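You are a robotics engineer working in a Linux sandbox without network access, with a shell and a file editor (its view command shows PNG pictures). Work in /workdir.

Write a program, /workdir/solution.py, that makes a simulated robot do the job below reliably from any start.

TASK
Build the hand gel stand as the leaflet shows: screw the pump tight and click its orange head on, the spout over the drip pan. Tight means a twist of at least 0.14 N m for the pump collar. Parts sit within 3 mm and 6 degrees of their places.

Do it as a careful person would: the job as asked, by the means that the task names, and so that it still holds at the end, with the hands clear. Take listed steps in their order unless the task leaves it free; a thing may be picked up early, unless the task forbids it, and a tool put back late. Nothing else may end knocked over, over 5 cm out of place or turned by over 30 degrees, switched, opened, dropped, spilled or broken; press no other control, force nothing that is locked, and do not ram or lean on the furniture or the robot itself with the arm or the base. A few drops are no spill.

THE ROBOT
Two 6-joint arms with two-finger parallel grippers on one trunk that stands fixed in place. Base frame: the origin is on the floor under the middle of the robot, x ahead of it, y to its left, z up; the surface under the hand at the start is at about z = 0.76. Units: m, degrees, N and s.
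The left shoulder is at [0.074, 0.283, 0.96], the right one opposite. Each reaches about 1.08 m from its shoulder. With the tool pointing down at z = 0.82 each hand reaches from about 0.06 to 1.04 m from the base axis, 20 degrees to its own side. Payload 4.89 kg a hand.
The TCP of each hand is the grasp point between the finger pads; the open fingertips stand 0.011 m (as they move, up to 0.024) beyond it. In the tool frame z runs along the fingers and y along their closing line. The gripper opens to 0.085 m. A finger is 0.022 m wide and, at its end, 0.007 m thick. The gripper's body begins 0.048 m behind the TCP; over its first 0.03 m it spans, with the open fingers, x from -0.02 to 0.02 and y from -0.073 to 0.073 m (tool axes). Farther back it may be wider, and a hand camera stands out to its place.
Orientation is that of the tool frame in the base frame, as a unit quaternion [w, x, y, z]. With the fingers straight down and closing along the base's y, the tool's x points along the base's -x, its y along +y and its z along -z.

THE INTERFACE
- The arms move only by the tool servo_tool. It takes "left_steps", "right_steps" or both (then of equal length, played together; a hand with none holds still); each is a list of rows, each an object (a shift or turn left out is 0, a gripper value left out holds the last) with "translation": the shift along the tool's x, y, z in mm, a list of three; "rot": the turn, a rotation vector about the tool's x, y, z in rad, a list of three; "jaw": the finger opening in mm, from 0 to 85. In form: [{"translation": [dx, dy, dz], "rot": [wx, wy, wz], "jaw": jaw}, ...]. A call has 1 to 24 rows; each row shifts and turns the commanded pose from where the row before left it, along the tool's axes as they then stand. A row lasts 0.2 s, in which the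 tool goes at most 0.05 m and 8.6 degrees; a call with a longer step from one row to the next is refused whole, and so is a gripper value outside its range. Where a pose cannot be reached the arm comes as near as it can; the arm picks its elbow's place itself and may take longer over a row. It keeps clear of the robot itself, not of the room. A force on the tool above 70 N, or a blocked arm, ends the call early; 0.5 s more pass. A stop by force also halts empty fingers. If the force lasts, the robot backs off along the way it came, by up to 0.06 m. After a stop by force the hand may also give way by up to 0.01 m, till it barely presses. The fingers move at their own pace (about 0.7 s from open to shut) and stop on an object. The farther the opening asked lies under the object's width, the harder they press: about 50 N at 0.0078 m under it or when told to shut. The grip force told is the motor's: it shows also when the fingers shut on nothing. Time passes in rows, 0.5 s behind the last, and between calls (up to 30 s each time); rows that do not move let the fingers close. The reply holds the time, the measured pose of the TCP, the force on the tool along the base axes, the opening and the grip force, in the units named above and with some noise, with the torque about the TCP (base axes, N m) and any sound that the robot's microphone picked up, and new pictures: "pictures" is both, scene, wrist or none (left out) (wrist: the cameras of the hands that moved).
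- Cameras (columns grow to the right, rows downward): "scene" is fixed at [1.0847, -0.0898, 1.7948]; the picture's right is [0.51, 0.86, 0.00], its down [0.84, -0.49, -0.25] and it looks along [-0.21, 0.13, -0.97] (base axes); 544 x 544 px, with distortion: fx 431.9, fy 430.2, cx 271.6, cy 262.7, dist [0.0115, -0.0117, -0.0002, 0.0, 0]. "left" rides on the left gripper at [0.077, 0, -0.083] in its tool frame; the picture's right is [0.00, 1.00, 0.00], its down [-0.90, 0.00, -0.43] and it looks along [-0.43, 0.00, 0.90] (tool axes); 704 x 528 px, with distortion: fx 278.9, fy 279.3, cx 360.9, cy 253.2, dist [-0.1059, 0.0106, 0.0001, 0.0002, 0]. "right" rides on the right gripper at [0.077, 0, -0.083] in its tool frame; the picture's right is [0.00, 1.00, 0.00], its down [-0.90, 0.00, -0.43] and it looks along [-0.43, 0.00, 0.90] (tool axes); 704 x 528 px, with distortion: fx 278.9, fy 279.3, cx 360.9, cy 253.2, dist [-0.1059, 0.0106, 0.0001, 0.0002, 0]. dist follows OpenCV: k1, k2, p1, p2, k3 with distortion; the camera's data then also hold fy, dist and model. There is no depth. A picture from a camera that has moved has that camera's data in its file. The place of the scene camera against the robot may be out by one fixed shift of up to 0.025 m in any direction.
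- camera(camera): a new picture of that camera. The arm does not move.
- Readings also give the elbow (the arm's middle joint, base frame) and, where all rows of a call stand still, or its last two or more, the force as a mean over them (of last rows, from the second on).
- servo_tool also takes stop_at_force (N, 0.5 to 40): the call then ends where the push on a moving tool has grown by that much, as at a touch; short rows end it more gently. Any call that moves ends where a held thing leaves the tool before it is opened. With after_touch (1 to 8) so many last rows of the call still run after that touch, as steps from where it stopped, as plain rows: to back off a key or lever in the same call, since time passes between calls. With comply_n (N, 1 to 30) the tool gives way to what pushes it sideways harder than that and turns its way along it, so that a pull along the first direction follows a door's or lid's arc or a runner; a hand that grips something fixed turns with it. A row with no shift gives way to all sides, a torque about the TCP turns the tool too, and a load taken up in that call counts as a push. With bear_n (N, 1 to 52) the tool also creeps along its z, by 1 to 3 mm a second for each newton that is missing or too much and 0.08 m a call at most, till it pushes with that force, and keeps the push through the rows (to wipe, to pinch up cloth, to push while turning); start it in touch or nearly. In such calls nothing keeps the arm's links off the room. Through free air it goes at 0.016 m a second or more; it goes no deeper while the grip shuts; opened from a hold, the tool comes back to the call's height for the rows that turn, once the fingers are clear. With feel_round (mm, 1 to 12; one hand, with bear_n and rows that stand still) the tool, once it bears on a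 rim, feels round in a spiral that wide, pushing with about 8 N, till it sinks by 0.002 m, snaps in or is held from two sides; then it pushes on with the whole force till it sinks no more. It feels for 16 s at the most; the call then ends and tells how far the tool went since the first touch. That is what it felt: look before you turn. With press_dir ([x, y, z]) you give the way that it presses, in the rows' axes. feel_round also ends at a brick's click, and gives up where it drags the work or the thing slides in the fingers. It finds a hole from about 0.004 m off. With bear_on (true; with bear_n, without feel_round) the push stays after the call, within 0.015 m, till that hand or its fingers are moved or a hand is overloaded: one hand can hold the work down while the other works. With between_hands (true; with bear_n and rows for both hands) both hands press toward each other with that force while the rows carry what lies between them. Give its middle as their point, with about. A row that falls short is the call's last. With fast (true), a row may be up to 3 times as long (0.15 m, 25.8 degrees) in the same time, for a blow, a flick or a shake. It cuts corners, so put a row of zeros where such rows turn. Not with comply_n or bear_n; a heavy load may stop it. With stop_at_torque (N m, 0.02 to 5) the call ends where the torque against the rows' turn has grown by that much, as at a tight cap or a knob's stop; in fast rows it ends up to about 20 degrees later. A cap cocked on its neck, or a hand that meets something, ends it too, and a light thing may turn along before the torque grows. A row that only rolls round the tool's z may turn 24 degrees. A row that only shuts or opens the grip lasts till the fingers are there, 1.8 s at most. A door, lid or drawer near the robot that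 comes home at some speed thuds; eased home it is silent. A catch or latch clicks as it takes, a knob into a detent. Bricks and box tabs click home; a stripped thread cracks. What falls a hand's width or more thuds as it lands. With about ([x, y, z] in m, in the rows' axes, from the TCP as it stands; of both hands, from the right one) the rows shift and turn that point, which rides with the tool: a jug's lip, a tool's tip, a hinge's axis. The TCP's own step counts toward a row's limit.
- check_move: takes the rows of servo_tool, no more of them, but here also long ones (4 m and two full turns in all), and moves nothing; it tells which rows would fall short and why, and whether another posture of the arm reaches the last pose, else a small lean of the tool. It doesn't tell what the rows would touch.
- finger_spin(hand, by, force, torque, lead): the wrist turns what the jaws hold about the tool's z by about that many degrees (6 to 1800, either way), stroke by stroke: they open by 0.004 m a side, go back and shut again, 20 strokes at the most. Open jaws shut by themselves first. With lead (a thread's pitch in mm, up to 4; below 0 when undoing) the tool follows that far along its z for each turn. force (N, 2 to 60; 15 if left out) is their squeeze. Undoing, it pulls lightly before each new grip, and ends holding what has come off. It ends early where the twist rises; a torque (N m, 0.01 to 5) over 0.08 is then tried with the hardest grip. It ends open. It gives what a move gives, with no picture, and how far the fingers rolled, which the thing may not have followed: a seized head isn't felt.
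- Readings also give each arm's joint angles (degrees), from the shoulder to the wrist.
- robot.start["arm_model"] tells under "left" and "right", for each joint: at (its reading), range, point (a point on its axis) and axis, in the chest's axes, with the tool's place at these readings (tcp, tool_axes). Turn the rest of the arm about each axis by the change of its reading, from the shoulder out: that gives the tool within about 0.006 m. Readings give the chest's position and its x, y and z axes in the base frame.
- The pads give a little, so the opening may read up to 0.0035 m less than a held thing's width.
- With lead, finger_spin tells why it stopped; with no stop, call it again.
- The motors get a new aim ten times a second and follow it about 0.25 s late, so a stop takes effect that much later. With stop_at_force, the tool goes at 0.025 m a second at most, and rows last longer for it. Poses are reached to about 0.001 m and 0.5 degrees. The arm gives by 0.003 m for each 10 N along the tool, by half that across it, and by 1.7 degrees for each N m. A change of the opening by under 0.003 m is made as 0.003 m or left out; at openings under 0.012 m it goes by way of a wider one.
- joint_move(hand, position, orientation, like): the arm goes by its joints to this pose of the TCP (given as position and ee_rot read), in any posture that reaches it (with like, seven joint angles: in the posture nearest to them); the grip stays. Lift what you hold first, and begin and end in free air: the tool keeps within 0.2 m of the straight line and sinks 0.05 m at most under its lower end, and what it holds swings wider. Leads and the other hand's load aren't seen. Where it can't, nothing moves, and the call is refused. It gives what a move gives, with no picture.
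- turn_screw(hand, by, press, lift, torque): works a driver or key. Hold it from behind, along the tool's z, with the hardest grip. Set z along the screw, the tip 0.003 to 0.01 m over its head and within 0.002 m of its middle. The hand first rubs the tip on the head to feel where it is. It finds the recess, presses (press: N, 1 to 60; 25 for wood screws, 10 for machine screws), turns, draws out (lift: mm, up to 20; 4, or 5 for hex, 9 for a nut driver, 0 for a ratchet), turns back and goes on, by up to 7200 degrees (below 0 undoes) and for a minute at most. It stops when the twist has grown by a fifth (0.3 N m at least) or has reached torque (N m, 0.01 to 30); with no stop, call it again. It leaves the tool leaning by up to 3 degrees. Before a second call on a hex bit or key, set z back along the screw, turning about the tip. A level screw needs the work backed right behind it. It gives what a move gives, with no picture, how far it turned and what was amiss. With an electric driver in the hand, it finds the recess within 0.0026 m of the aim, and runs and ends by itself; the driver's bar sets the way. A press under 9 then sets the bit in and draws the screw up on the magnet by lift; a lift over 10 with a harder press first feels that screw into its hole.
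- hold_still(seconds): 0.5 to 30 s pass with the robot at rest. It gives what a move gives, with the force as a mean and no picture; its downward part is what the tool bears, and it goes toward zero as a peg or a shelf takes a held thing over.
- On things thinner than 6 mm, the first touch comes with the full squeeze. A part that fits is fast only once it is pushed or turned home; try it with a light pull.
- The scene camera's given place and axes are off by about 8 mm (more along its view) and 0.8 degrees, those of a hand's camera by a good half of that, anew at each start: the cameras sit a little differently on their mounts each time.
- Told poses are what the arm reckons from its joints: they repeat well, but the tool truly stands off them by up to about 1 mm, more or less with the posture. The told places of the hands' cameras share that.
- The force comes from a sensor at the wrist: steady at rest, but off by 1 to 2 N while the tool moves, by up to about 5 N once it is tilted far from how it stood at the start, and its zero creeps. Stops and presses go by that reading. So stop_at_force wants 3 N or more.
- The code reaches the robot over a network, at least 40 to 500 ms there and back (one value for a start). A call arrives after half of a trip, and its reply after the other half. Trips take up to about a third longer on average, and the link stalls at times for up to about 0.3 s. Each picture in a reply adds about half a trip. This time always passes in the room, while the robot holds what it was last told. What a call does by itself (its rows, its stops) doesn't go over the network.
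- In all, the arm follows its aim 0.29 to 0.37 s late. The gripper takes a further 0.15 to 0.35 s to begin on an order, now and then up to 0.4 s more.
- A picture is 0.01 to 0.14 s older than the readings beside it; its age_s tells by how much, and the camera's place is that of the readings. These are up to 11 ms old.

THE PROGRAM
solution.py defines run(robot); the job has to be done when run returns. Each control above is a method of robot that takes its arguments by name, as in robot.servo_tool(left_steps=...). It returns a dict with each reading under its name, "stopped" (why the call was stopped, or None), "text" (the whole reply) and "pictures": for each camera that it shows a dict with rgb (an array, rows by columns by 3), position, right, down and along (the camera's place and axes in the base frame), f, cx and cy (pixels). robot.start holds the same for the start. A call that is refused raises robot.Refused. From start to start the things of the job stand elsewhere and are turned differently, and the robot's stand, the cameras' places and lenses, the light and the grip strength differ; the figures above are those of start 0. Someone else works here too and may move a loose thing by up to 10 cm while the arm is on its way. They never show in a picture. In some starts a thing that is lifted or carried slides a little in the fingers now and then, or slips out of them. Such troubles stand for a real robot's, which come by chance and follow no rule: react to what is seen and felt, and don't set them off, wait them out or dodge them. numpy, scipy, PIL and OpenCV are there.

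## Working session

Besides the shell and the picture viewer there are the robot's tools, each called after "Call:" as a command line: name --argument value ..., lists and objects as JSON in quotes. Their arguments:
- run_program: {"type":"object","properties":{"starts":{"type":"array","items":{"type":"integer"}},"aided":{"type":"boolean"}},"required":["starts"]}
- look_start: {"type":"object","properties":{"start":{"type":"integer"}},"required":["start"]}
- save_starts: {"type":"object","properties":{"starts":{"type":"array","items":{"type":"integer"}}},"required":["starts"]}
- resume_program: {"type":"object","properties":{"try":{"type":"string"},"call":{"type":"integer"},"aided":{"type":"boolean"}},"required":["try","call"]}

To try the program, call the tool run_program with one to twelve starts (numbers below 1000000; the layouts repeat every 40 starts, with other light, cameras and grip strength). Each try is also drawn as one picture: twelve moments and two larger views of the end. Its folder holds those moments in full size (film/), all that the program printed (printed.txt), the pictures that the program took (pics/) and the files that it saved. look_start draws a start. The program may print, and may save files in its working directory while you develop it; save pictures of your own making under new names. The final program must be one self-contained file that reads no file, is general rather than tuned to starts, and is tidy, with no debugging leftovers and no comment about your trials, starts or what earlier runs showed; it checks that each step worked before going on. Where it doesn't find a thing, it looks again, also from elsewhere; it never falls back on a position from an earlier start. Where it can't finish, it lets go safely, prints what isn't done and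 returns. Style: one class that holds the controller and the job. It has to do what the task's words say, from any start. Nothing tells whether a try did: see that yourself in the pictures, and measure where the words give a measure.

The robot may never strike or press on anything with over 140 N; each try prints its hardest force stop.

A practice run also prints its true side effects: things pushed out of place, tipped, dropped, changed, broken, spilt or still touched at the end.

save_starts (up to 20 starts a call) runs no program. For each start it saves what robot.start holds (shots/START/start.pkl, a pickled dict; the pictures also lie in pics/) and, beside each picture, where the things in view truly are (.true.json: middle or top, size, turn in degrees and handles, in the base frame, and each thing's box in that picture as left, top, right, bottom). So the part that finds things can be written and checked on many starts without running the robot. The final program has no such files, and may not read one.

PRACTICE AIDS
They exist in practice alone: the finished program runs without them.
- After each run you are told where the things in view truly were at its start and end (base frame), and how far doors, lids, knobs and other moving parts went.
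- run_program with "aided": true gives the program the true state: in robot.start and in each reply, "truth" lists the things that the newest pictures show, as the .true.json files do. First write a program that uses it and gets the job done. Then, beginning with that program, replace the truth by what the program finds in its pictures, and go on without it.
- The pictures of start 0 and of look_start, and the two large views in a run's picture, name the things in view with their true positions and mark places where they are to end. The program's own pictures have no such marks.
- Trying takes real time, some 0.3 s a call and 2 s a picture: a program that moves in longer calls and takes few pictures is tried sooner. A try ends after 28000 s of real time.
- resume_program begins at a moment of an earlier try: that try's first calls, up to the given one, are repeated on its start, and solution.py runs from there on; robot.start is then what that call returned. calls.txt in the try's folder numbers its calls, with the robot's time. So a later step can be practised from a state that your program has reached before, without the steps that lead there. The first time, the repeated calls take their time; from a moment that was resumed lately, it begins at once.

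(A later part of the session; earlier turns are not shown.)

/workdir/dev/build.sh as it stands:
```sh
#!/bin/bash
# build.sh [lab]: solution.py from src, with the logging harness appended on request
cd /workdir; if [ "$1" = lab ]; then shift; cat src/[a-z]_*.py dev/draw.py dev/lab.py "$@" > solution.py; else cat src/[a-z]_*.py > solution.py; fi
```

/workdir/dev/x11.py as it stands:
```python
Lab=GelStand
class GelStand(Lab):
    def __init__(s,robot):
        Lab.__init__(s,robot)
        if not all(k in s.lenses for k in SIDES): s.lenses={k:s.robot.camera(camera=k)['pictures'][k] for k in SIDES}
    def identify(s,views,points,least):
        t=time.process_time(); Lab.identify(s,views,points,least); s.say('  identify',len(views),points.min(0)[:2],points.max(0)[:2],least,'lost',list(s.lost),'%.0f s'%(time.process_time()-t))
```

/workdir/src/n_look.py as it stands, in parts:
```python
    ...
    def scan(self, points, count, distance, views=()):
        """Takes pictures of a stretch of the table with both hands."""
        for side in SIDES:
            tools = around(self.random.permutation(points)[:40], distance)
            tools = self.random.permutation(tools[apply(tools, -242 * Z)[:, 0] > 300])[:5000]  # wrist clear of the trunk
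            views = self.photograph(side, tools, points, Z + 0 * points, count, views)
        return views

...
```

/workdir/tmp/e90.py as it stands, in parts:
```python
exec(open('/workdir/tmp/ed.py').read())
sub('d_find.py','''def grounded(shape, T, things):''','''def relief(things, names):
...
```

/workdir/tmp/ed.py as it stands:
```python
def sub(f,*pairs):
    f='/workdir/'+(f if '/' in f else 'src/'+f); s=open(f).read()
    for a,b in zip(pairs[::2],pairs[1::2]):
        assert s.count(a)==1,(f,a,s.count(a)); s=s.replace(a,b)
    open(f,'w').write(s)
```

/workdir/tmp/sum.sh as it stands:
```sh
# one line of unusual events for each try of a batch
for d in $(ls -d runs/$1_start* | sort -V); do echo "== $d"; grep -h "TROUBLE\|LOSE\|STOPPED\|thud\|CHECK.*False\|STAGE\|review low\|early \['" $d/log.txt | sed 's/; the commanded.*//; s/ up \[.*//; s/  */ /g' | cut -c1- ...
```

```bash
cd /workdir; grep -v "  hold\|  measure\|  lower" runs/057_start151/log.txt | cut -c1-170 | head -80
```

```text
[46 494]   recognise post True 0.88
[46 494]   identify 16 [ 500.2 -579.8] [1060.9  360.6] 0.55 lost ['pan', 'pump'] 72 s
[76 602]   identify 12 [ 500.2 -579.8] [1060.9  360.6] 0.55 lost ['pan', 'pump'] 61 s
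[110 720]   identify 12 [ 500.2 -579.8] [1060.9  360.6] 0.55 lost ['pump'] 40 s
[133 807]   identify 8 [ 290.5 -749.9] [611.  -69.7] 0.62 lost [] 3 s
[133 807] FOUND pan [ 858.3 -136.8  787.5] err[ 0.2 -6.8 -0.3]
[133 807] FOUND pump [ 423.7 -161.3  776.6] err[ 0.2  1.  -0.4]
[154 860] survey {'left': [0.2, -1.1, 0.1, -0.2, 0.2, 0.1], 'right': [-3.2, 1.3, -2.1, 0.2, 0.2, 0.6]} err[0.4 0.6 0.4]
[154 860] MARK surveyed
[154 860] early []
[154 860] MARK pan
[159 876] CHECK pan True [0.5 0.  0.5]
[159 876] MARK grid
[163 888]   locate grid right 0.80/2105 [ 646.9 -385.   765.6] moved 0.3 tilt 7.0 err[ 1.2  0.1 -0.2]
[166 898]   leg grid right final w 4.0 cost 11 tilt 7>0 last 0.77/961 all 0.79 [ 0.1 -0.1 -0.1  0.2 -0.1  0. ]
[185 940] MARK grid
[189 948] CHECK grid True [ 0.5 -0.5  0.3]
[189 948] MARK post
[194 961]   locate post right 0.78/669 [ 695.8 -280.   770.3] moved 0.3 tilt 0.2 err[ 0.5  0.2 -0.7]
[197 969]   leg post right final w 19.8 cost 9 tilt 0>0 last 0.86/135 all 0.81 [-0.1  0.   0.4  0.1  0.1  0.1]
[216 1007] MARK post
[221 1019] CHECK post True [ 1.3 -0.   1.2]
[221 1019] MARK cradle
[227 1036]   locate cradle right 0.88/1218 [ 953.7 -246.3  770.9] moved 0.6 tilt 7.5 err[ 0.7 -0.3  0.1]
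[230 1044]   leg cradle right STAGE [ 732.7 -390.2  770. ] up [0. 0. 1.] w 29.6 cost 22 tilt 7>15 last 0.85/513 all 0.90 [0.  0.  0.3 0.  0.  0. ]
[241 1069] MARK cradle
[246 1080]   locate cradle right 0.88/1172 [ 733.7 -390.6  770.3] moved 1.1 tilt 0.2 err[ 1.1  0.  -0.8]
[250 1090]   leg cradle right final w 2.8 cost 15 tilt 0>0 last 0.85/637 all 0.89 [-0.  -0.2  0.4 -0.   0.   0. ]
[271 1142] MARK cradle
[275 1153] CHECK cradle True [0.2 0.2 0.2]
[275 1153] MARK sleeve
[280 1169]   locate sleeve right 0.91/511 [ 646.  -447.9  770.3] moved 0.6 tilt 0.1 err[ 1.   0.1 -0.7]
[283 1177]   leg sleeve right final w 27.4 cost 15 tilt 30>30 last 0.90/211 all 0.93 [ 0.1 -0.2  0.4  0.  -0.  -0.1]
[303 1228] MARK sleeve
[308 1241] CHECK sleeve True [0.7 0.5 1.4]
[308 1241] MARK bottle
[312 1254]   locate bottle right 0.76/1199 [792.7  -5.2 770.3] moved 1.2 tilt 0.2 err[ 0.5 -0.2 -0.6]
[315 1261]   leg bottle right final w 27.0 cost 11 tilt 0>0 last 0.78/507 all 0.79 [0.1 0.2 0.3 0.  0.  0. ]
[332 1299] MARK bottle
[336 1305] CHECK bottle True [ 0.7 -0.1  0.1]
[336 1305] MARK ring
[343 1326]   locate ring left 0.85/1003 [862.5 121.8 770.4] moved 1.2 tilt 0.4 err[-0.6  0.3 -0.8]
[346 1332]   leg ring left final w 29.6 cost 16 tilt 30>30 last 0.95/411 all 0.90 [ 0.   0.   0.4 -0.2  0.1  0.1]
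[369 1385] MARK ring
[374 1396] CHECK ring True [ 1.7 -1.3  0.3]
[374 1396] MARK pump
[381 1419]   locate pump right 0.77/571 [ 423.9 -162.6  776.8] moved 1.3 tilt 90.0 err[ 0.5 -0.3 -0.2]
[384 1426]   leg pump right final w 33.8 cost 17 tilt 31>60 last 0.77/251 all 0.80 [-0.   0.2  0.  -0.  -0.  -0. ]
[405 1477] MARK pump
[409 1486] CHECK pump True [ 2.  -0.4  0.4]
[409 1486] MARK screw
[417 1509]   collar right shift [1.1 1.1]
[468 1687]   tighten False steps 2 M 0.05 zero -0.01 F [-0.8 -1.1 -0.1] grip 17.3
[480 1708]   tighten True steps 8 M 0.20 zero -0.01 F [-1.1 -1.8 -0.2] grip 16.4
[485 1716] MARK head
[489 1727]   locate head right 0.75/426 [ 778.9 -313.8  770.4] moved 0.4 tilt 0.5 err[ 0.5 -0.4 -0.3]
[492 1733]   leg head right final w 28.4 cost 13 tilt 1>0 last 0.84/182 all 0.79 [-0.1  0.1 -0.1  0.2  0.   0. ]
[513 1771] HEARD snap
[516 1776]   press limit 37 sunk 7.5
[518 1780] MARK head
[518 1780] MARK spout
[525 1793]   spout | 0.80/626 [ 0.1 -1.7 -0.3 -0.3  0.6 -0.5] | 0.80/625 [ 0.1 -1.7 -0.3 -0.3  0.6 -0.5] 89.0 5.0 -90.0
[525 1793] MARK centre
[533 1817]   collar right shift [-0.3 -0.8]
[533 1817] MARK sign
[539 1834]   locate sign right 0.85/1116 [650.8  95.  770.3] moved 0.9 tilt 0.2 err[ 0.7 -0.1 -1.2]
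[544 1850]   leg sign right final w 5.0 cost 9 tilt 0>0 last 0.73/295 all 0.83 [-0.3 -0.1  0.5 -0.   0.   0.1]
[562 1889] MARK sign
[567 1902] CHECK sign True [ 0.7 -0.1  0.1]
[567 1902] MARK put back
[569 1910] END cpu 260 rss 391 ['pan', 'grid', 'post', 'cradle', 'sleeve', 'bottle', 'ring', 'pump', 'head', 'sign']
```

View /workdir/runs/057_start151/film.png

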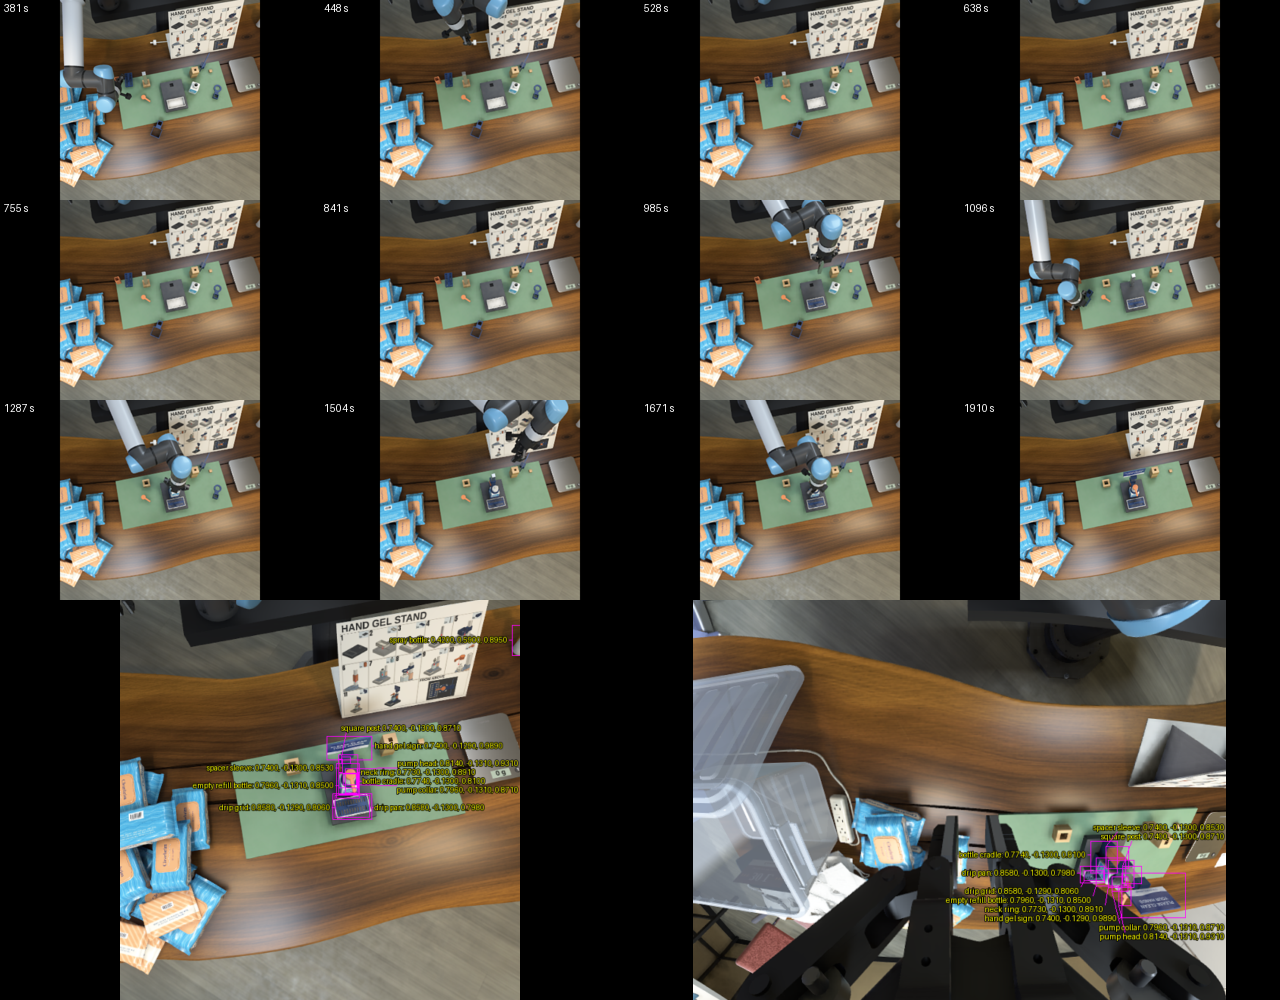

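```bash
cd /workdir; cat > tmp/e1.py <<'EOF'
exec(open('/workdir/tmp/ed.py').read())
sub('n_look.py','''  # wrist clear of the trunk
''','''
''','''        """Takes pictures of a stretch of the table with both hands."""''','''        """Takes pictures of a stretch of the table with both hands, their wrists well in front of the trunk."""''')
EOF
python tmp/e1.py; awk 'length>120' src/*.py; dev/build.sh lab dev/x11.py
```

```text
(no output)
```

Call:
run_program --starts '[151,191,231,271,311,351,161,170,171,174,184,190]' --aided true

```text
start 151: the program ran to its end; ended at 1516 s after 587 calls; force stops 0; side effects: none; picture: runs/058_start151/film.png
truly, at the start (base frame, m): drip pan middle [0.848, -0.427, 0.781], turned 120.0 degrees; drip grid middle [0.644, -0.385, 0.78], turned 175.0 degrees; square post middle [0.695, -0.28, 0.866], turned 90.0 degrees; bottle cradle middle [0.983, -0.266, 0.781], turned 56.0 degrees; spacer sleeve middle [0.645, -0.448, 0.799], turned 95.0 degrees; empty refill bottle middle [0.792, -0.005, 0.826], turned -33.0 degrees; neck ring middle [0.835, 0.138, 0.781], turned -120.0 degrees; hand gel sign middle [0.65, 0.095, 0.816], turned -39.0 degrees; pump collar middle [0.67, -0.203, 0.788], turned 84.0 degrees; pump head middle [0.967, -0.145, 0.769], turned 13.0 degrees; gel stand leaflet middle [0.46, -0.105, 0.893], turned 89.0 degrees; green parts board middle [0.79, -0.13, 0.808], turned 90.0 degrees; gel stand foot middle [0.807, -0.13, 0.783], turned 90.0 degrees; wet wipe pack middle [0.688, -0.768, 0.834], turned 2.0 degrees; wet wipe pack middle [0.808, -0.714, 0.876], turned 93.0 degrees; wet wipe pack middle [0.792, -0.612, 0.785], turned 176.0 degrees
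truly, at the end (base frame, m): drip pan middle [0.858, -0.129, 0.798], turned -90.0 degrees; drip grid middle [0.858, -0.129, 0.806], turned -91.0 degrees; square post middle [0.74, -0.13, 0.871], turned 89.0 degrees; bottle cradle middle [0.774, -0.131, 0.81], turned 88.0 degrees; spacer sleeve middle [0.74, -0.13, 0.853], turned 179.0 degrees; empty refill bottle middle [0.796, -0.131, 0.85], turned -92.0 degrees; neck ring middle [0.773, -0.13, 0.891], turned 89.0 degrees; hand gel sign middle [0.74, -0.129, 0.989], turned 90.0 degrees; pump collar middle [0.796, -0.131, 0.871], turned -15.0 degrees; pump head middle [0.813, -0.131, 0.931], turned 90.0 degrees; spray bottle middle [0.42, 0.59, 0.895], turned -70.0 degrees
truly, parts that move: kitchen scale tare button slides from 0 (shut) to 2 (open) mm: -0 at the start, -0 to -0 on the way, -0 at the end
At the head: room had to be made for the head.
All parts of the stand are fitted.

start 191: the program ran to its end; ended at 1670 s after 602 calls; force stops 0; side effects: none; picture: runs/058_start191/film.png
truly, at the start (base frame, m): drip pan middle [0.848, -0.427, 0.781], turned 120.0 degrees; drip grid middle [0.644, -0.385, 0.78], turned 175.0 degrees; square post middle [0.695, -0.28, 0.866], turned 90.0 degrees; bottle cradle middle [0.983, -0.266, 0.781], turned 56.0 degrees; spacer sleeve middle [0.645, -0.448, 0.799], turned 95.0 degrees; empty refill bottle middle [0.792, -0.005, 0.826], turned -33.0 degrees; neck ring middle [0.835, 0.137, 0.781], turned -120.0 degrees; hand gel sign middle [0.65, 0.095, 0.816], turned -39.0 degrees; pump collar middle [0.67, -0.203, 0.788], turned 84.0 degrees; pump head middle [0.967, -0.145, 0.769], turned 13.0 degrees; gel stand leaflet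 middle [0.46, -0.106, 0.893], turned 89.0 degrees; wet wipe pack middle [0.792, -0.612, 0.785], turned 176.0 degrees; wet wipe pack middle [0.808, -0.715, 0.876], turned 93.0 degrees; wet wipe pack middle [0.687, -0.768, 0.834], turned 2.0 degrees
truly, at the end (base frame, m): drip pan middle [0.858, -0.13, 0.798], turned -90.0 degrees; drip grid middle [0.859, -0.131, 0.806], turned -91.0 degrees; square post middle [0.74, -0.13, 0.871], turned 89.0 degrees; bottle cradle middle [0.775, -0.13, 0.81], turned 89.0 degrees; spacer sleeve middle [0.74, -0.13, 0.853], turned 89.0 degrees; empty refill bottle middle [0.796, -0.13, 0.85], turned -92.0 degrees; neck ring middle [0.773, -0.131, 0.891], turned 88.0 degrees; hand gel sign middle [0.74, -0.13, 0.989], turned 90.0 degrees; pump collar middle [0.796, -0.13, 0.871], turned -13.0 degrees; pump head middle [0.814, -0.13, 0.931], turned 90.0 degrees
truly, parts that move: kitchen scale tare button slides from 0 (shut) to 2 (open) mm: -0 at the start, -0 to -0 on the way, -0 at the end; spray bottle trigger turns from 0 (shut) to 20 (open) degrees: -0 at the start, -0 to -0 on the way, -0 at the end
At the head: room had to be made for the head.
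All parts of the stand are fitted.

start 231: the program ran to its end; ended at 1531 s after 593 calls; force stops 0; side effects: none; picture: runs/058_start231/film.png
truly, at the start (base frame, m): drip pan middle [0.848, -0.427, 0.781], turned 120.0 degrees; drip grid middle [0.644, -0.385, 0.78], turned 175.0 degrees; square post middle [0.695, -0.28, 0.866], turned 90.0 degrees; bottle cradle middle [0.983, -0.266, 0.781], turned 56.0 degrees; spacer sleeve middle [0.645, -0.448, 0.799], turned 95.0 degrees; empty refill bottle middle [0.792, -0.005, 0.826], turned -33.0 degrees; neck ring middle [0.835, 0.138, 0.781], turned -120.0 degrees; hand gel sign middle [0.65, 0.095, 0.816], turned -39.0 degrees; pump collar middle [0.67, -0.203, 0.788], turned 84.0 degrees; pump head middle [0.967, -0.145, 0.769], turned 13.0 degrees; gel stand leaflet middle [0.46, -0.105, 0.893], turned 89.0 degrees
truly, at the end (base frame, m): drip pan middle [0.858, -0.129, 0.798], turned -90.0 degrees; drip grid middle [0.858, -0.129, 0.806], turned -90.0 degrees; square post middle [0.74, -0.129, 0.871], turned 90.0 degrees; bottle cradle middle [0.775, -0.129, 0.81], turned 89.0 degrees; spacer sleeve middle [0.74, -0.129, 0.853], turned 180.0 degrees; empty refill bottle middle [0.797, -0.129, 0.85], turned -91.0 degrees; neck ring middle [0.773, -0.129, 0.891], turned 90.0 degrees; hand gel sign middle [0.74, -0.129, 0.989], turned 90.0 degrees; pump collar middle [0.797, -0.129, 0.871], turned -10.0 degrees; pump head middle [0.814, -0.129, 0.931], turned 90.0 degrees; spray bottle middle [0.42, 0.59, 0.895], turned -70.0 degrees
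truly, parts that move: kitchen scale tare button slides from 0 (shut) to 2 (open) mm: -0 at the start, -0 to -0 on the way, -0 at the end; spray bottle trigger turns from 0 (shut) to 20 (open) degrees: -0 at the start, -0 to -0 on the way, -0 at the end
At the head: room had to be made for the head.
All parts of the stand are fitted.

start 271: the program ran to its end; ended at 2139 s after 753 calls; force stops 0; side effects: none; picture: runs/058_start271/film.png
truly, at the start (base frame, m): drip pan middle [0.848, -0.427, 0.781], turned 120.0 degrees; drip grid middle [0.644, -0.385, 0.78], turned 175.0 degrees; square post middle [0.695, -0.28, 0.866], turned 90.0 degrees; bottle cradle middle [0.983, -0.266, 0.781], turned 56.0 degrees; spacer sleeve middle [0.645, -0.448, 0.799], turned 95.0 degrees; empty refill bottle middle [0.792, -0.005, 0.826], turned -33.0 degrees; neck ring middle [0.835, 0.138, 0.781], turned -120.0 degrees; hand gel sign middle [0.65, 0.095, 0.816], turned -39.0 degrees; pump collar middle [0.67, -0.203, 0.788], turned 84.0 degrees; pump head middle [0.967, -0.145, 0.769], turned 13.0 degrees; gel stand leaflet middle [0.46, -0.105, 0.893], turned 89.0 degrees; green parts board middle [0.79, -0.13, 0.808], turned 90.0 degrees; gel stand foot middle [0.807, -0.13, 0.783], turned 90.0 degrees
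truly, at the end (base frame, m): drip pan middle [0.858, -0.129, 0.798], turned 90.0 degrees; drip grid middle [0.858, -0.129, 0.806], turned -90.0 degrees; square post middle [0.74, -0.13, 0.871], turned 89.0 degrees; bottle cradle middle [0.775, -0.13, 0.81], turned 89.0 degrees; spacer sleeve middle [0.74, -0.129, 0.853], turned 90.0 degrees; empty refill bottle middle [0.796, -0.13, 0.85], turned -92.0 degrees; neck ring middle [0.773, -0.13, 0.891], turned 89.0 degrees; hand gel sign middle [0.74, -0.13, 0.989], turned 90.0 degrees; pump collar middle [0.796, -0.13, 0.871], turned -16.0 degrees; pump head middle [0.814, -0.13, 0.931], turned 90.0 degrees
truly, parts that move: kitchen scale tare button slides from 0 (shut) to 2 (open) mm: -0 at the start, -0 to -0 on the way, -0 at the end
At the head: room had to be made for the head.
At the pan: the pan is not in the hand.
All parts of the stand are fitted.

start 311: the program ran to its end; ended at 1728 s after 593 calls; force stops 0; side effects: none; picture: runs/058_start311/film.png
truly, at the start (base frame, m): drip pan middle [0.848, -0.427, 0.781], turned 120.0 degrees; drip grid middle [0.644, -0.385, 0.78], turned 175.0 degrees; square post middle [0.695, -0.28, 0.866], turned 90.0 degrees; bottle cradle middle [0.983, -0.266, 0.781], turned 56.0 degrees; spacer sleeve middle [0.645, -0.448, 0.799], turned 95.0 degrees; empty refill bottle middle [0.792, -0.005, 0.826], turned -33.0 degrees; neck ring middle [0.835, 0.138, 0.781], turned -120.0 degrees; hand gel sign middle [0.65, 0.095, 0.816], turned -39.0 degrees; pump collar middle [0.67, -0.203, 0.788], turned 84.0 degrees; pump head middle [0.967, -0.145, 0.769], turned 13.0 degrees; gel stand leaflet middle [0.46, -0.105, 0.893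], turned 89.0 degrees
truly, at the end (base frame, m): drip pan middle [0.858, -0.13, 0.798], turned -90.0 degrees; drip grid middle [0.857, -0.13, 0.806], turned -90.0 degrees; square post middle [0.74, -0.13, 0.871], turned 89.0 degrees; bottle cradle middle [0.775, -0.131, 0.81], turned 88.0 degrees; spacer sleeve middle [0.74, -0.13, 0.853], turned 89.0 degrees; empty refill bottle middle [0.797, -0.131, 0.85], turned -92.0 degrees; neck ring middle [0.773, -0.13, 0.891], turned 90.0 degrees; hand gel sign middle [0.74, -0.13, 0.989], turned 91.0 degrees; pump collar middle [0.797, -0.131, 0.871], turned 2.0 degrees; pump head middle [0.815, -0.13, 0.93], turned 90.0 degrees; spray bottle middle [0.42, 0.59, 0.895], turned -70.0 degrees
truly, parts that move: kitchen scale tare button slides from 0 (shut) to 2 (open) mm: -0 at the start, -0 to -0 on the way, -0 at the end; spray bottle trigger turns from 0 (shut) to 20 (open) degrees: -0 at the start, -0 to -0 on the way, -0 at the end
At the head: room had to be made for the head.
All parts of the stand are fitted.

start 351: the program ran to its end; ended at 1514 s after 584 calls; force stops 0; side effects: none; picture: runs/058_start351/film.png
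truly, at the start (base frame, m): drip pan middle [0.848, -0.427, 0.781], turned 120.0 degrees; drip grid middle [0.644, -0.385, 0.78], turned 175.0 degrees; square post middle [0.695, -0.28, 0.866], turned 90.0 degrees; bottle cradle middle [0.983, -0.266, 0.781], turned 56.0 degrees; spacer sleeve middle [0.645, -0.448, 0.799], turned 95.0 degrees; empty refill bottle middle [0.792, -0.005, 0.826], turned -33.0 degrees; neck ring middle [0.835, 0.138, 0.781], turned -120.0 degrees; hand gel sign middle [0.65, 0.095, 0.816], turned -39.0 degrees; pump collar middle [0.67, -0.203, 0.788], turned 84.0 degrees; pump head middle [0.967, -0.145, 0.769], turned 13.0 degrees; gel stand leaflet middle [0.46, -0.105, 0.893], turned 89.0 degrees; green parts board middle [0.79, -0.13, 0.808], turned 90.0 degrees; gel stand foot middle [0.807, -0.13, 0.783], turned 90.0 degrees
truly, at the end (base frame, m): drip pan middle [0.859, -0.13, 0.798], turned -90.0 degrees; drip grid middle [0.859, -0.129, 0.806], turned -90.0 degrees; square post middle [0.74, -0.13, 0.871], turned 89.0 degrees; bottle cradle middle [0.774, -0.131, 0.81], turned 88.0 degrees; spacer sleeve middle [0.74, -0.13, 0.853], turned 179.0 degrees; empty refill bottle middle [0.796, -0.131, 0.85], turned -92.0 degrees; neck ring middle [0.773, -0.13, 0.891], turned 89.0 degrees; hand gel sign middle [0.74, -0.13, 0.989], turned 90.0 degrees; pump collar middle [0.796, -0.131, 0.871], turned -10.0 degrees; pump head middle [0.814, -0.131, 0.931], turned 89.0 degrees
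truly, parts that move: kitchen scale tare button slides from 0 (shut) to 2 (open) mm: -0 at the start, -0 to -0 on the way, -0 at the end
At the head: room had to be made for the head.
At the head: the head has been moved.
All parts of the stand are fitted.

start 161: the program ran to its end; ended at 1914 s after 701 calls; force stops 0; side effects: none; picture: runs/058_start161/film.png
truly, at the start (base frame, m): drip pan middle [1.005, 0.014, 0.779], turned 75.0 degrees; drip grid middle [0.778, -0.27, 0.785], turned -66.0 degrees; square post middle [0.745, -0.13, 0.866], turned 90.0 degrees; bottle cradle middle [0.91, -0.12, 0.786], turned 90.0 degrees; spacer sleeve middle [0.793, -0.172, 0.799], turned -31.0 degrees; empty refill bottle middle [0.85, 0.17, 0.826], turned 94.0 degrees; neck ring middle [0.971, 0.329, 0.781], turned -7.0 degrees; hand gel sign middle [0.711, 0.232, 0.816], turned 13.0 degrees; pump collar middle [0.685, -0.129, 0.788], turned -106.0 degrees; pump head middle [0.952, 0.223, 0.78], turned -22.0 degrees; gel stand leaflet middle [0.499, 0.084, 0.893], turned 94.0 degrees
truly, at the end (base frame, m): drip pan middle [0.907, 0.02, 0.798], turned 90.0 degrees; drip grid middle [0.907, 0.02, 0.806], turned -90.0 degrees; square post middle [0.79, 0.02, 0.871], turned 90.0 degrees; bottle cradle middle [0.824, 0.02, 0.81], turned 89.0 degrees; spacer sleeve middle [0.79, 0.02, 0.853], turned 0.0 degrees; empty refill bottle middle [0.846, 0.02, 0.85], turned 88.0 degrees; neck ring middle [0.823, 0.021, 0.891], turned 90.0 degrees; hand gel sign middle [0.79, 0.02, 0.989], turned -91.0 degrees; pump collar middle [0.846, 0.02, 0.871], turned -24.0 degrees; pump head middle [0.864, 0.02, 0.931], turned 90.0 degrees
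truly, parts that move: kitchen scale tare button slides from 0 (shut) to 2 (open) mm: -0 at the start, -0 to -0 on the way, -0 at the end
At the pan: room had to be made for the pan.
At the cradle: the cradle is not in the hand.
All parts of the stand are fitted.

start 170: the program ran to its end; ended at 1865 s after 652 calls; force stops 0; side effects: none; picture: runs/058_start170/film.png
truly, at the start (base frame, m): drip pan middle [0.771, -0.262, 0.781], turned -3.0 degrees; drip grid middle [0.586, -0.298, 0.785], turned -94.0 degrees; square post middle [0.645, -0.18, 0.866], turned 90.0 degrees; bottle cradle middle [0.942, -0.155, 0.78], turned -143.0 degrees; spacer sleeve middle [0.712, -0.346, 0.799], turned -68.0 degrees; empty refill bottle middle [0.75, 0.12, 0.826], turned 94.0 degrees; neck ring middle [0.935, 0.071, 0.77], turned -172.0 degrees; hand gel sign middle [0.733, 0.202, 0.816], turned -23.0 degrees; pump collar middle [0.577, -0.009, 0.776], turned 137.0 degrees; pump head middle [0.84, 0.239, 0.78], turned 20.0 degrees; gel stand leaflet middle [0.401, 0.025, 0.893], turned 91.0 degrees; green parts board middle [0.74, -0.03, 0.808], turned 90.0 degrees; gel stand foot middle [0.757, -0.03, 0.783], turned 90.0 degrees; wet wipe pack middle [0.742, -0.512, 0.785], turned 176.0 degrees; wet wipe pack middle [0.758, -0.615, 0.876], turned 93.0 degrees; wet wipe pack middle [0.848, -0.559, 0.836], turned 173.0 degrees
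truly, at the end (base frame, m): drip pan middle [0.808, -0.03, 0.798], turned 90.0 degrees; drip grid middle [0.808, -0.029, 0.806], turned -90.0 degrees; square post middle [0.69, -0.03, 0.871], turned 90.0 degrees; bottle cradle middle [0.724, -0.03, 0.81], turned 90.0 degrees; spacer sleeve middle [0.69, -0.03, 0.853], turned 0.0 degrees; empty refill bottle middle [0.746, -0.029, 0.85], turned 88.0 degrees; neck ring middle [0.722, -0.03, 0.891], turned 90.0 degrees; hand gel sign middle [0.69, -0.03, 0.989], turned -90.0 degrees; pump collar middle [0.746, -0.029, 0.871], turned -174.0 degrees; pump head middle [0.763, -0.03, 0.931], turned 89.0 degrees
truly, parts that move: kitchen scale tare button slides from 0 (shut) to 2 (open) mm: -0 at the start, -0 to -0 on the way, -0 at the end
At the ring: room had to be made for the ring.
At the grid: the grid is not in the hand.
All parts of the stand are fitted.

start 171: the program ran to its end; ended at 1598 s after 570 calls; force stops 0; side effects: none; picture: runs/058_start171/film.png
truly, at the start (base frame, m): drip pan middle [0.986, -0.237, 0.777], turned -11.0 degrees; drip grid middle [0.749, -0.314, 0.785], turned -53.0 degrees; square post middle [0.695, -0.18, 0.866], turned 90.0 degrees; bottle cradle middle [0.86, -0.17, 0.786], turned 90.0 degrees; spacer sleeve middle [0.668, -0.272, 0.799], turned 115.0 degrees; empty refill bottle middle [0.801, 0.159, 0.826], turned -136.0 degrees; neck ring middle [0.89, 0.259, 0.781], turned 99.0 degrees; hand gel sign middle [0.714, 0.196, 0.816], turned 79.0 degrees; pump collar middle [0.611, 0.086, 0.79], turned 5.0 degrees; pump head middle [0.98, -0.041, 0.769], turned -79.0 degrees; gel stand leaflet middle [0.47, 0.01, 0.893], turned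 90.0 degrees; green parts board middle [0.79, -0.03, 0.808], turned 90.0 degrees; gel stand foot middle [0.807, -0.03, 0.783], turned 90.0 degrees; kitchen scale middle [0.76, 0.45, 0.769], turned 90.0 degrees
truly, at the end (base frame, m): drip pan middle [0.858, -0.03, 0.798], turned -90.0 degrees; drip grid middle [0.858, -0.03, 0.806], turned 90.0 degrees; square post middle [0.74, -0.03, 0.871], turned 90.0 degrees; bottle cradle middle [0.775, -0.031, 0.81], turned 88.0 degrees; spacer sleeve middle [0.74, -0.029, 0.853], turned 89.0 degrees; empty refill bottle middle [0.796, -0.031, 0.85], turned 177.0 degrees; neck ring middle [0.773, -0.03, 0.891], turned 89.0 degrees; hand gel sign middle [0.74, -0.03, 0.989], turned -90.0 degrees; pump collar middle [0.796, -0.031, 0.871], turned -59.0 degrees; pump head middle [0.814, -0.031, 0.931], turned 91.0 degrees
truly, parts that move: kitchen scale tare button slides from 0 (shut) to 2 (open) mm: -0 at the start, -0 to -0 on the way, -0 at the end
At the head: room had to be made for the head.
At the head: the head has been moved.
All parts of the stand are fitted.

start 174: the program ran to its end; ended at 1785 s after 672 calls; force stops 0; side effects: none; picture: runs/058_start174/film.png
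truly, at the start (base frame, m): drip pan middle [0.995, -0.385, 0.77], turned 72.0 degrees; drip grid middle [0.706, -0.404, 0.785], turned -124.0 degrees; square post middle [0.695, -0.28, 0.866], turned 90.0 degrees; bottle cradle middle [0.874, -0.265, 0.786], turned 111.0 degrees; spacer sleeve middle [0.835, -0.517, 0.774], turned 37.0 degrees; empty refill bottle middle [0.639, 0.204, 0.826], turned -4.0 degrees; neck ring middle [0.855, 0.175, 0.781], turned 81.0 degrees; hand gel sign middle [0.591, 0.082, 0.781], turned -87.0 degrees; pump collar middle [0.756, 0.028, 0.788], turned 145.0 degrees; pump head middle [0.98, -0.059, 0.769], turned -27.0 degrees; gel stand leaflet middle [0.467, -0.04, 0.893], turned 93.0 degrees; wet wipe pack middle [0.792, -0.612, 0.785], turned 176.0 degrees; wet wipe pack middle [0.808, -0.715, 0.876], turned 93.0 degrees; wet wipe pack middle [0.687, -0.768, 0.834], turned 2.0 degrees; wet wipe pack middle [0.898, -0.659, 0.836], turned 173.0 degrees; wet wipe pack middle [0.649, -0.786, 0.785], turned -111.0 degrees
truly, at the end (base frame, m): drip pan middle [0.858, -0.13, 0.798], turned 90.0 degrees; drip grid middle [0.857, -0.13, 0.806], turned -90.0 degrees; square post middle [0.74, -0.13, 0.871], turned 90.0 degrees; bottle cradle middle [0.774, -0.131, 0.81], turned 88.0 degrees; spacer sleeve middle [0.74, -0.13, 0.853], turned -1.0 degrees; empty refill bottle middle [0.796, -0.131, 0.85], turned -92.0 degrees; neck ring middle [0.773, -0.13, 0.891], turned 89.0 degrees; hand gel sign middle [0.74, -0.13, 0.989], turned 90.0 degrees; pump collar middle [0.796, -0.131, 0.871], turned -8.0 degrees; pump head middle [0.814, -0.132, 0.931], turned 90.0 degrees; spray bottle middle [0.42, 0.59, 0.895], turned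 -70.0 degrees
truly, parts that move: kitchen scale tare button slides from 0 (shut) to 2 (open) mm: -0 at the start, -0 to -0 on the way, -0 at the end; spray bottle trigger turns from 0 (shut) to 20 (open) degrees: -0 at the start, -0 to -0 on the way, -0 at the end
At the head: room had to be made for the head.
At the head: the head is not in the hand.
At the ring: the ring is not in the hand.
All parts of the stand are fitted.

start 184: the program ran to its end; ended at 1577 s after 635 calls; force stops 0; side effects: none; picture: runs/058_start184/film.png
truly, at the start (base frame, m): drip pan middle [0.825, -0.44, 0.781], turned -90.0 degrees; drip grid middle [0.574, -0.422, 0.78], turned 109.0 degrees; square post middle [0.645, -0.28, 0.866], turned 90.0 degrees; bottle cradle middle [0.831, -0.282, 0.786], turned -4.0 degrees; spacer sleeve middle [0.699, -0.365, 0.799], turned 166.0 degrees; empty refill bottle middle [0.754, 0.032, 0.826], turned -153.0 degrees; neck ring middle [0.754, 0.2, 0.781], turned -130.0 degrees; hand gel sign middle [0.599, 0.138, 0.816], turned 11.0 degrees; pump collar middle [0.581, 0.043, 0.788], turned 45.0 degrees; pump head middle [0.883, 0.064, 0.78], turned -152.0 degrees; gel stand leaflet middle [0.411, -0.141, 0.893], turned 89.0 degrees; wet wipe pack middle [0.758, -0.715, 0.876], turned 93.0 degrees; wet wipe pack middle [0.742, -0.612, 0.785], turned 176.0 degrees; wet wipe pack middle [0.848, -0.659, 0.836], turned 173.0 degrees; wet wipe pack middle [0.637, -0.768, 0.834], turned 2.0 degrees; green parts board middle [0.74, -0.13, 0.808], turned 90.0 degrees
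truly, at the end (base frame, m): drip pan middle [0.808, -0.13, 0.798], turned 90.0 degrees; drip grid middle [0.809, -0.13, 0.806], turned -90.0 degrees; square post middle [0.69, -0.13, 0.871], turned 90.0 degrees; bottle cradle middle [0.724, -0.131, 0.81], turned 88.0 degrees; spacer sleeve middle [0.69, -0.13, 0.853], turned 89.0 degrees; empty refill bottle middle [0.746, -0.132, 0.85], turned 178.0 degrees; neck ring middle [0.722, -0.131, 0.891], turned 88.0 degrees; hand gel sign middle [0.69, -0.13, 0.989], turned 90.0 degrees; pump collar middle [0.746, -0.132, 0.871], turned 121.0 degrees; pump head middle [0.764, -0.132, 0.931], turned 90.0 degrees
truly, parts that move: kitchen scale tare button slides from 0 (shut) to 2 (open) mm: -0 at the start, -0 to -0 on the way, -0 at the end
At the sleeve: the sleeve is not in the hand.
At the head: the head is not in the hand.
All parts of the stand are fitted.

start 190: the program ran to its end; ended at 1470 s after 569 calls; force stops 0; side effects: none; picture: runs/058_start190/film.png
truly, at the start (base frame, m): drip pan middle [0.922, -0.018, 0.778], turned 175.0 degrees; drip grid middle [0.679, -0.228, 0.785], turned -179.0 degrees; square post middle [0.645, -0.18, 0.866], turned 90.0 degrees; bottle cradle middle [0.915, -0.167, 0.781], turned -2.0 degrees; spacer sleeve middle [0.603, -0.326, 0.799], turned -126.0 degrees; empty refill bottle middle [0.704, 0.287, 0.826], turned -116.0 degrees; neck ring middle [0.814, 0.241, 0.781], turned -75.0 degrees; hand gel sign middle [0.594, -0.103, 0.816], turned -145.0 degrees; pump collar middle [0.557, 0.144, 0.777], turned 63.0 degrees; pump head middle [0.921, 0.149, 0.769], turned -42.0 degrees; gel stand leaflet middle [0.42, 0.01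, 0.893], turned 90.0 degrees; wet wipe pack middle [0.742, -0.512, 0.785], turned 176.0 degrees; wet wipe pack middle [0.758, -0.614, 0.876], turned 93.0 degrees; wet wipe pack middle [0.848, -0.559, 0.836], turned 173.0 degrees; gel stand foot middle [0.757, -0.03, 0.783], turned 90.0 degrees; green parts board middle [0.74, -0.03, 0.808], turned 90.0 degrees
truly, at the end (base frame, m): drip pan middle [0.808, -0.029, 0.798], turned 90.0 degrees; drip grid middle [0.809, -0.029, 0.806], turned -90.0 degrees; square post middle [0.69, -0.03, 0.871], turned 90.0 degrees; bottle cradle middle [0.725, -0.031, 0.81], turned 88.0 degrees; spacer sleeve middle [0.69, -0.03, 0.853], turned 179.0 degrees; empty refill bottle middle [0.747, -0.031, 0.85], turned 178.0 degrees; neck ring middle [0.723, -0.03, 0.891], turned 90.0 degrees; hand gel sign middle [0.69, -0.03, 0.989], turned -90.0 degrees; pump collar middle [0.747, -0.031, 0.871], turned -41.0 degrees; pump head middle [0.765, -0.031, 0.931], turned 90.0 degrees; wet wipe pack middle [0.638, -0.668, 0.834], turned 2.0 degrees
truly, parts that move: kitchen scale tare button slides from 0 (shut) to 2 (open) mm: -0 at the start, -0 to -0 on the way, -0 at the end
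At the grid: the grid has been moved.
At the ring: the ring is not in the hand.
All parts of the stand are fitted.
```

```bash
cd /workdir; bash tmp/sum.sh 058 120 14; grep -h "FOUND pump\|locate pump\|identify.*pump'" runs/058_start{151,191,231,271,311,351}/log.txt | cut -c1-150; grep -h "END" runs/058*/log.txt | cut -c1-40
```

```text
== runs/058_start151
[59 176] early ['head']
[85 256] TROUBLE room had to be made for the head ['put_aside', 'pick']
[95 288] leg head right STAGE [ 778.2 -313.1 770.2]
[140 392] LOSE pump [ 657.4 -217.8 786.5] err[ 15.8 -11.8 -1.5]
[140 392] review low ['pump 0.24/175']
[217 571] leg cradle right STAGE [ 733.1 -390.2 770.1]
  pecks: post x3
== runs/058_start161
[65 214] review low ['grid 0.43/233']
[86 283] TROUBLE room had to be made for the pan ['install', 'pick']
[93 305] review low ['grid 0.58/216']
[97 317] leg pan left STAGE [840. 304.7 770.2]
[148 446] leg grid right STAGE [ 739.5 -265.2 770.9]
[167 493] LOSE pump [ 691.3 -112.1 787.4] err[-10.9 3.9 0.6]
[167 493] review low ['pump 0.19/294']
[235 656] leg cradle right STAGE [ 715.1 -240.8 770.9]
[239 667] STOPPED stopped in row 8 (right hand): the held thing left the tool
[239 667] TROUBLE the cradle is not in the hand ['install', 'pick', 'line', 'follow']
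[239 667] LOSE cradle [ 875. -119.4 814.5] err[-4.6 0.4 43.5]
[271 761] leg cradle right STAGE [ 715.1 -240.8 770.9]
[392 1083] leg ring left STAGE [ 795.9 -242.2 770.9]
[448 1232] leg pump right STAGE [ 753.2 -279. 787.8]
  pecks:
== runs/058_start170
[61 201] early ['ring']
[86 285] TROUBLE room had to be made for the ring ['put_aside', 'pick']
[95 319] leg ring left STAGE [ 739.6 -195.7 770.8]
[150 457] STOPPED stopped in row 4 (right hand): the held thing left the tool
[150 457] TROUBLE the grid is not in the hand ['install', 'insert', 'line_up', 'photograph', 'travel', 'follow']
[150 457] LOSE grid [ 590.3 -297. 962.3] err[ -9.6 2. 191.6]
[241 695] leg cradle right STAGE [ 674.1 -277.1 770.9]
  pecks: pump x3
== runs/058_start171
[56 177] early ['head']
[65 220] review low ['bottle 0.59/432']
[68 234] leg pump right STAGE [ 856.9 -296.7 787.7]
[99 319] TROUBLE room had to be made for the head ['put_aside', 'pick']
[109 352] LOSE head [997.2 -37.9 760.2] err[-25.1 72.5 0.2]
[109 352] TROUBLE the head has been moved ['put_aside', 'pick']
[118 386] leg head right STAGE [ 790.3 -221.6 770.7]
[134 429] review low ['pump 0.50/532', 'head 0.59/248']
[161 492] review low ['pump 0.53/465']
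[193 571] review low ['pump 0.54/185']
[225 650] review low ['pump 0.44/287']
[264 759] review low ['pump 0.53/207']
  pecks:
== runs/058_start174
[64 201] early ['head']
[78 263] leg sign left STAGE [726.3 85.3 789.5]
[113 355] TROUBLE room had to be made for the head ['put_aside', 'pick']
[119 372] LOSE pump [771.5 15.1 787.1] err[12. 13.1 -0.7]
[119 372] review low ['pump 0.16/205']
[123 385] leg head right STAGE [ 857. -395.5 770.6]
[130 403] HEARD thud
[130 403] STOPPED stopped in row 4 (right hand): the held thing left the tool
[130 403] TROUBLE the head is not in the hand ['put_aside', 'put_down', 'travel', 'follow']
[130 403] LOSE head [ 859.1 -394.6 815.7] err[ -1.9 -18.9 44.9]
[157 480] leg head right STAGE [ 839.4 -377.9 770.6]
[172 517] review low ['head 0.52/383', 'sign 0.58/152']
[231 657] review low ['pump 0.43/118']
[261 726] review low ['pump 0.56/107', 'sign 0.56/169']
  pecks: bottle x3 pump x3
== runs/058_start184
[59 175] review low ['grid 0.60/904']
[196 504] HEARD thud
[196 504] STOPPED stopped in row 7 (right hand): the held thing left the tool
[196 504] TROUBLE the sleeve is not in the hand ['install', 'insert', 'line_up', 'photograph', 'travel', 'follow']
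[196 504] LOSE sleeve [ 731.1 -220.2 927. ] err[ 52.9 20.2 169.2]
[220 571] LOSE pump [583.3 24.7 787.5] err[48.4 5.9 10.6]
[220 571] review low ['pump 0.20/158']
[224 586] leg sleeve right STAGE [ 647.2 -414.7 783.6]
[489 1237] leg head left STAGE [806.9 62.1 770.9]
[523 1317] TROUBLE the head is not in the hand ['install', 'pick', 'line', 'follow']
[523 1317] LOSE head [808.2 63. 814.8] err[-24.8 -84.4 44.2]
  pecks: pump x2
== runs/058_start190
[108 302] LOSE grid [ 677.4 -229. 770.5] err[-34.5 78. -0.2]
[108 302] TROUBLE the grid has been moved ['install', 'pick']
[112 313] review low ['cradle 0.45/113']
[275 707] leg ring left STAGE [805.9 221.7 770.1]
[281 721] STOPPED stopped in row 14 (left hand): the held thing left the tool
[281 721] TROUBLE the ring is not in the hand ['install', 'put_down', 'travel', 'follow']
[281 721] LOSE ring [808.6 223.4 815.5] err[ 3.2 -2.2 44.1]
[464 1232] leg head left STAGE [805.9 196. 770.2]
  pecks:
== runs/058_start191
[58 186] early ['head']
[81 266] TROUBLE room had to be made for the head ['put_aside', 'pick']
[87 288] LOSE cradle [ 952.8 -246.7 771.6] err[-65.2 -50.9 6.7]
[87 288] review low ['cradle 0.38/1043']
[109 360] leg head right STAGE [ 777.9 -314.1 771.2]
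[124 399] review low ['post 0.62/114']
[153 472] LOSE pump [ 658.6 -218.5 789. ] err[ 17. -12.6 0.9]
[153 472] review low ['pump 0.18/229']
[184 554] review low ['pump 0.61/446']
[216 634] review low ['bottle 0.50/112', 'ring 0.60/104']
  pecks:
== runs/058_start231
[60 178] early ['head']
[83 253] TROUBLE room had to be made for the head ['put_aside', 'pick']
[93 284] leg head right STAGE [ 778.1 -312.9 770.7]
[108 320] review low ['ring 0.52/124']
[137 383] LOSE pump [ 658.1 -217.8 787.8] err[ 16.4 -11.7 -0.3]
[137 383] review low ['pump 0.25/367']
[202 538] leg cradle right STAGE [ 732.9 -390. 770.6]
  pecks:
== runs/058_start271
[63 203] early ['head']
[87 284] TROUBLE room had to be made for the head ['put_aside', 'pick']
[97 318] leg head right STAGE [ 777.9 -312.9 770.5]
[119 374] STOPPED stopped in row 11 (right hand): the held thing left the tool
[119 374] TROUBLE the pan is not in the hand ['install', 'pick', 'line', 'follow']
[119 374] LOSE pan [ 848.5 -426.1 815.4] err[-0.4 -0.1 44.5]
[147 450] review low ['pump 0.18/136']
[176 517] LOSE pump [ 657.6 -218. 787.6] err[242.1 -61. 10.4]
[176 517] review low ['pump 0.16/280']
[359 1076] leg cradle right STAGE [ 732.7 -390. 770.5]
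  pecks:
== runs/058_start311
[59 199] early ['head']
[83 283] TROUBLE room had to be made for the head ['put_aside', 'pick']
[93 318] leg head right STAGE [ 777.8 -313.5 770.5]
[137 433] LOSE pump [ 657.5 -218. 787.7] err[ 15.8 -11.9 -0.5]
[137 433] review low ['pump 0.30/270']
[206 623] leg cradle right STAGE [ 732.6 -390.7 770.5]
  pecks:
== runs/058_start351
[61 193] early ['head']
[87 272] TROUBLE room had to be made for the head ['put_aside', 'pick']
[96 303] leg head right STAGE [ 777.5 -313.2 770.8]
[140 404] LOSE pump [ 657.2 -217.6 787.8] err[ 15.8 -11.7 -0.1]
[140 404] review low ['pump 0.31/374']
[210 569] leg cradle right STAGE [ 732.4 -390.3 770.9]
[261 692] review low ['bottle 0.61/104']
[478 1266] LOSE head [ 777.7 -312.7 770.7] err[-7.7 55.7 -0.2]
[478 1266] TROUBLE the head has been moved ['install', 'pick']
  pecks: bottle x2
[140 392] FOUND pump [ 643.6 -203.1  786.3] err[ 2.   2.9 -0.9]
[375 963]   locate pump right 0.88/536 [ 643.  -205.7  787. ] moved 0.8 tilt 92.1 err[ 1.4  0.2 -0.3]
[153 472] FOUND pump [ 643.2 -203.1  787. ] err[1.6 2.8 0.1]
[355 1006]   locate pump right 0.81/537 [ 642.3 -206.1  787.6] moved 3.0 tilt 91.7 err[ 0.8 -0.2  0.2]
[137 383] FOUND pump [ 642.  -204.9  787.8] err[0.5 1.1 0.6]
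[361 941]   locate pump right 0.82/553 [ 642.4 -205.4  787.4] moved 0.7 tilt 92.0 err[0.8 0.6 0.1]
[176 517]   identify 2 [ 500.1 -373. ] [840.1 -33. ] 0.68 lost ['pump'] 5 s
[195 578]   identify 6 [ 500.1 -373. ] [840.1 -33. ] 0.62 lost ['pump'] 14 s
[231 693]   identify 12 [ 499.9 -579.6] [1060.5  360.7] 0.55 lost ['pump'] 29 s
[264 809]   identify 12 [ 499.9 -579.6] [1060.5  360.7] 0.55 lost ['pump'] 32 s
[289 906] FOUND pump [ 425.9 -161.8  777.1] err[ 0.4 -0.5  0.2]
[515 1475]   locate pump right 0.78/555 [ 426.2 -160.7  776.8] moved 1.2 tilt 89.7 err[ 0.6  0.6 -0.3]
[137 433] FOUND pump [ 641.8 -204.2  786. ] err[ 0.2  1.8 -1.2]
[355 1054]   locate pump right 0.85/527 [ 642.4 -206.   787.2] moved 1.1 tilt 91.9 err[ 0.8 -0.  -0.2]
[140 404] FOUND pump [ 641.2 -205.7  787.9] err[-0.4  0.2  0.7]
[374 977]   locate pump right 0.77/527 [ 641.9 -205.9  787.2] moved 1.4 tilt 91.9 err[ 0.3  0.  -0.1]
[587 1516] END cpu 126 rss 295 ['pan', '
[701 1914] END cpu 158 rss 311 ['pan', '
[652 1865] END cpu 145 rss 294 ['pan', '
[570 1598] END cpu 145 rss 276 ['pan', '
[672 1785] END cpu 157 rss 302 ['pan', '
[635 1577] END cpu 143 rss 303 ['pan', '
[569 1470] END cpu 137 rss 308 ['pan', '
[602 1670] END cpu 144 rss 267 ['pan', '
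[593 1531] END cpu 131 rss 270 ['pan', '
[753 2139] END cpu 242 rss 345 ['pan', '
[593 1728] END cpu 126 rss 268 ['pan', '
[584 1514] END cpu 136 rss 299 ['pan', '
```

```bash
cd /workdir; for d in $(ls -d runs/058_start* | sort -V); do echo $(basename $d) $(grep -h " slid " $d/log.txt | sed 's/.*slid//' | tr '\n' ' '); done; dev/build.sh; cp solution.py tmp/final_v3.py; rm -rf tmp/src_ctx13; cp -r src tmp/src_ctx13; python -m pyflakes solution.py 2>&1 | head; awk 'length>120' solution.py; grep -n "open(\|pickle\|truth\|import " solution.py; grep -c "^class " solution.py
```

```text
058_start151 [ 0.4 225.4 1.9] [ 0.9 -0.3 2.3]
058_start161 [ -2.2 -221.4 1.7] [-1.1 -0.3 1. ]
058_start170 [ 1.3 -88.6 2. ] [ 3.5 -1.7 5.4]
058_start171 [ -0.8 135.3 1.7] [ 0.2 -0.2 5.6]
058_start174 [ -0.2 137. 3.2] [-2.3 0.9 6.7]
058_start184
058_start190
058_start191 [ -1.2 222.7 1.4] [-1.7 -2. 6.1]
058_start231 [ -0.5 223. 1.6] [1.5 1. 2.2]
058_start271 [ -0.7 222.6 0.5] [1.6 1.2 1.8]
058_start311 [ -0.1 224.5 1.7] [-1.3 -0.5 2.5]
058_start351 [ 0.3 225.3 1.7] [ 1.9 -1.4 5.2]
python3.13: No module named pyflakes
3:import collections
4:import contextlib
5:import functools
6:import itertools
7:from types import SimpleNamespace
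9:import cv2
10:import numpy as np
11:from numpy.linalg import inv, norm
12:from scipy.ndimage import gaussian_filter1d, map_coordinates
13:from scipy.sparse.csgraph import dijkstra
14:from scipy.spatial.transform import Rotation
1
```

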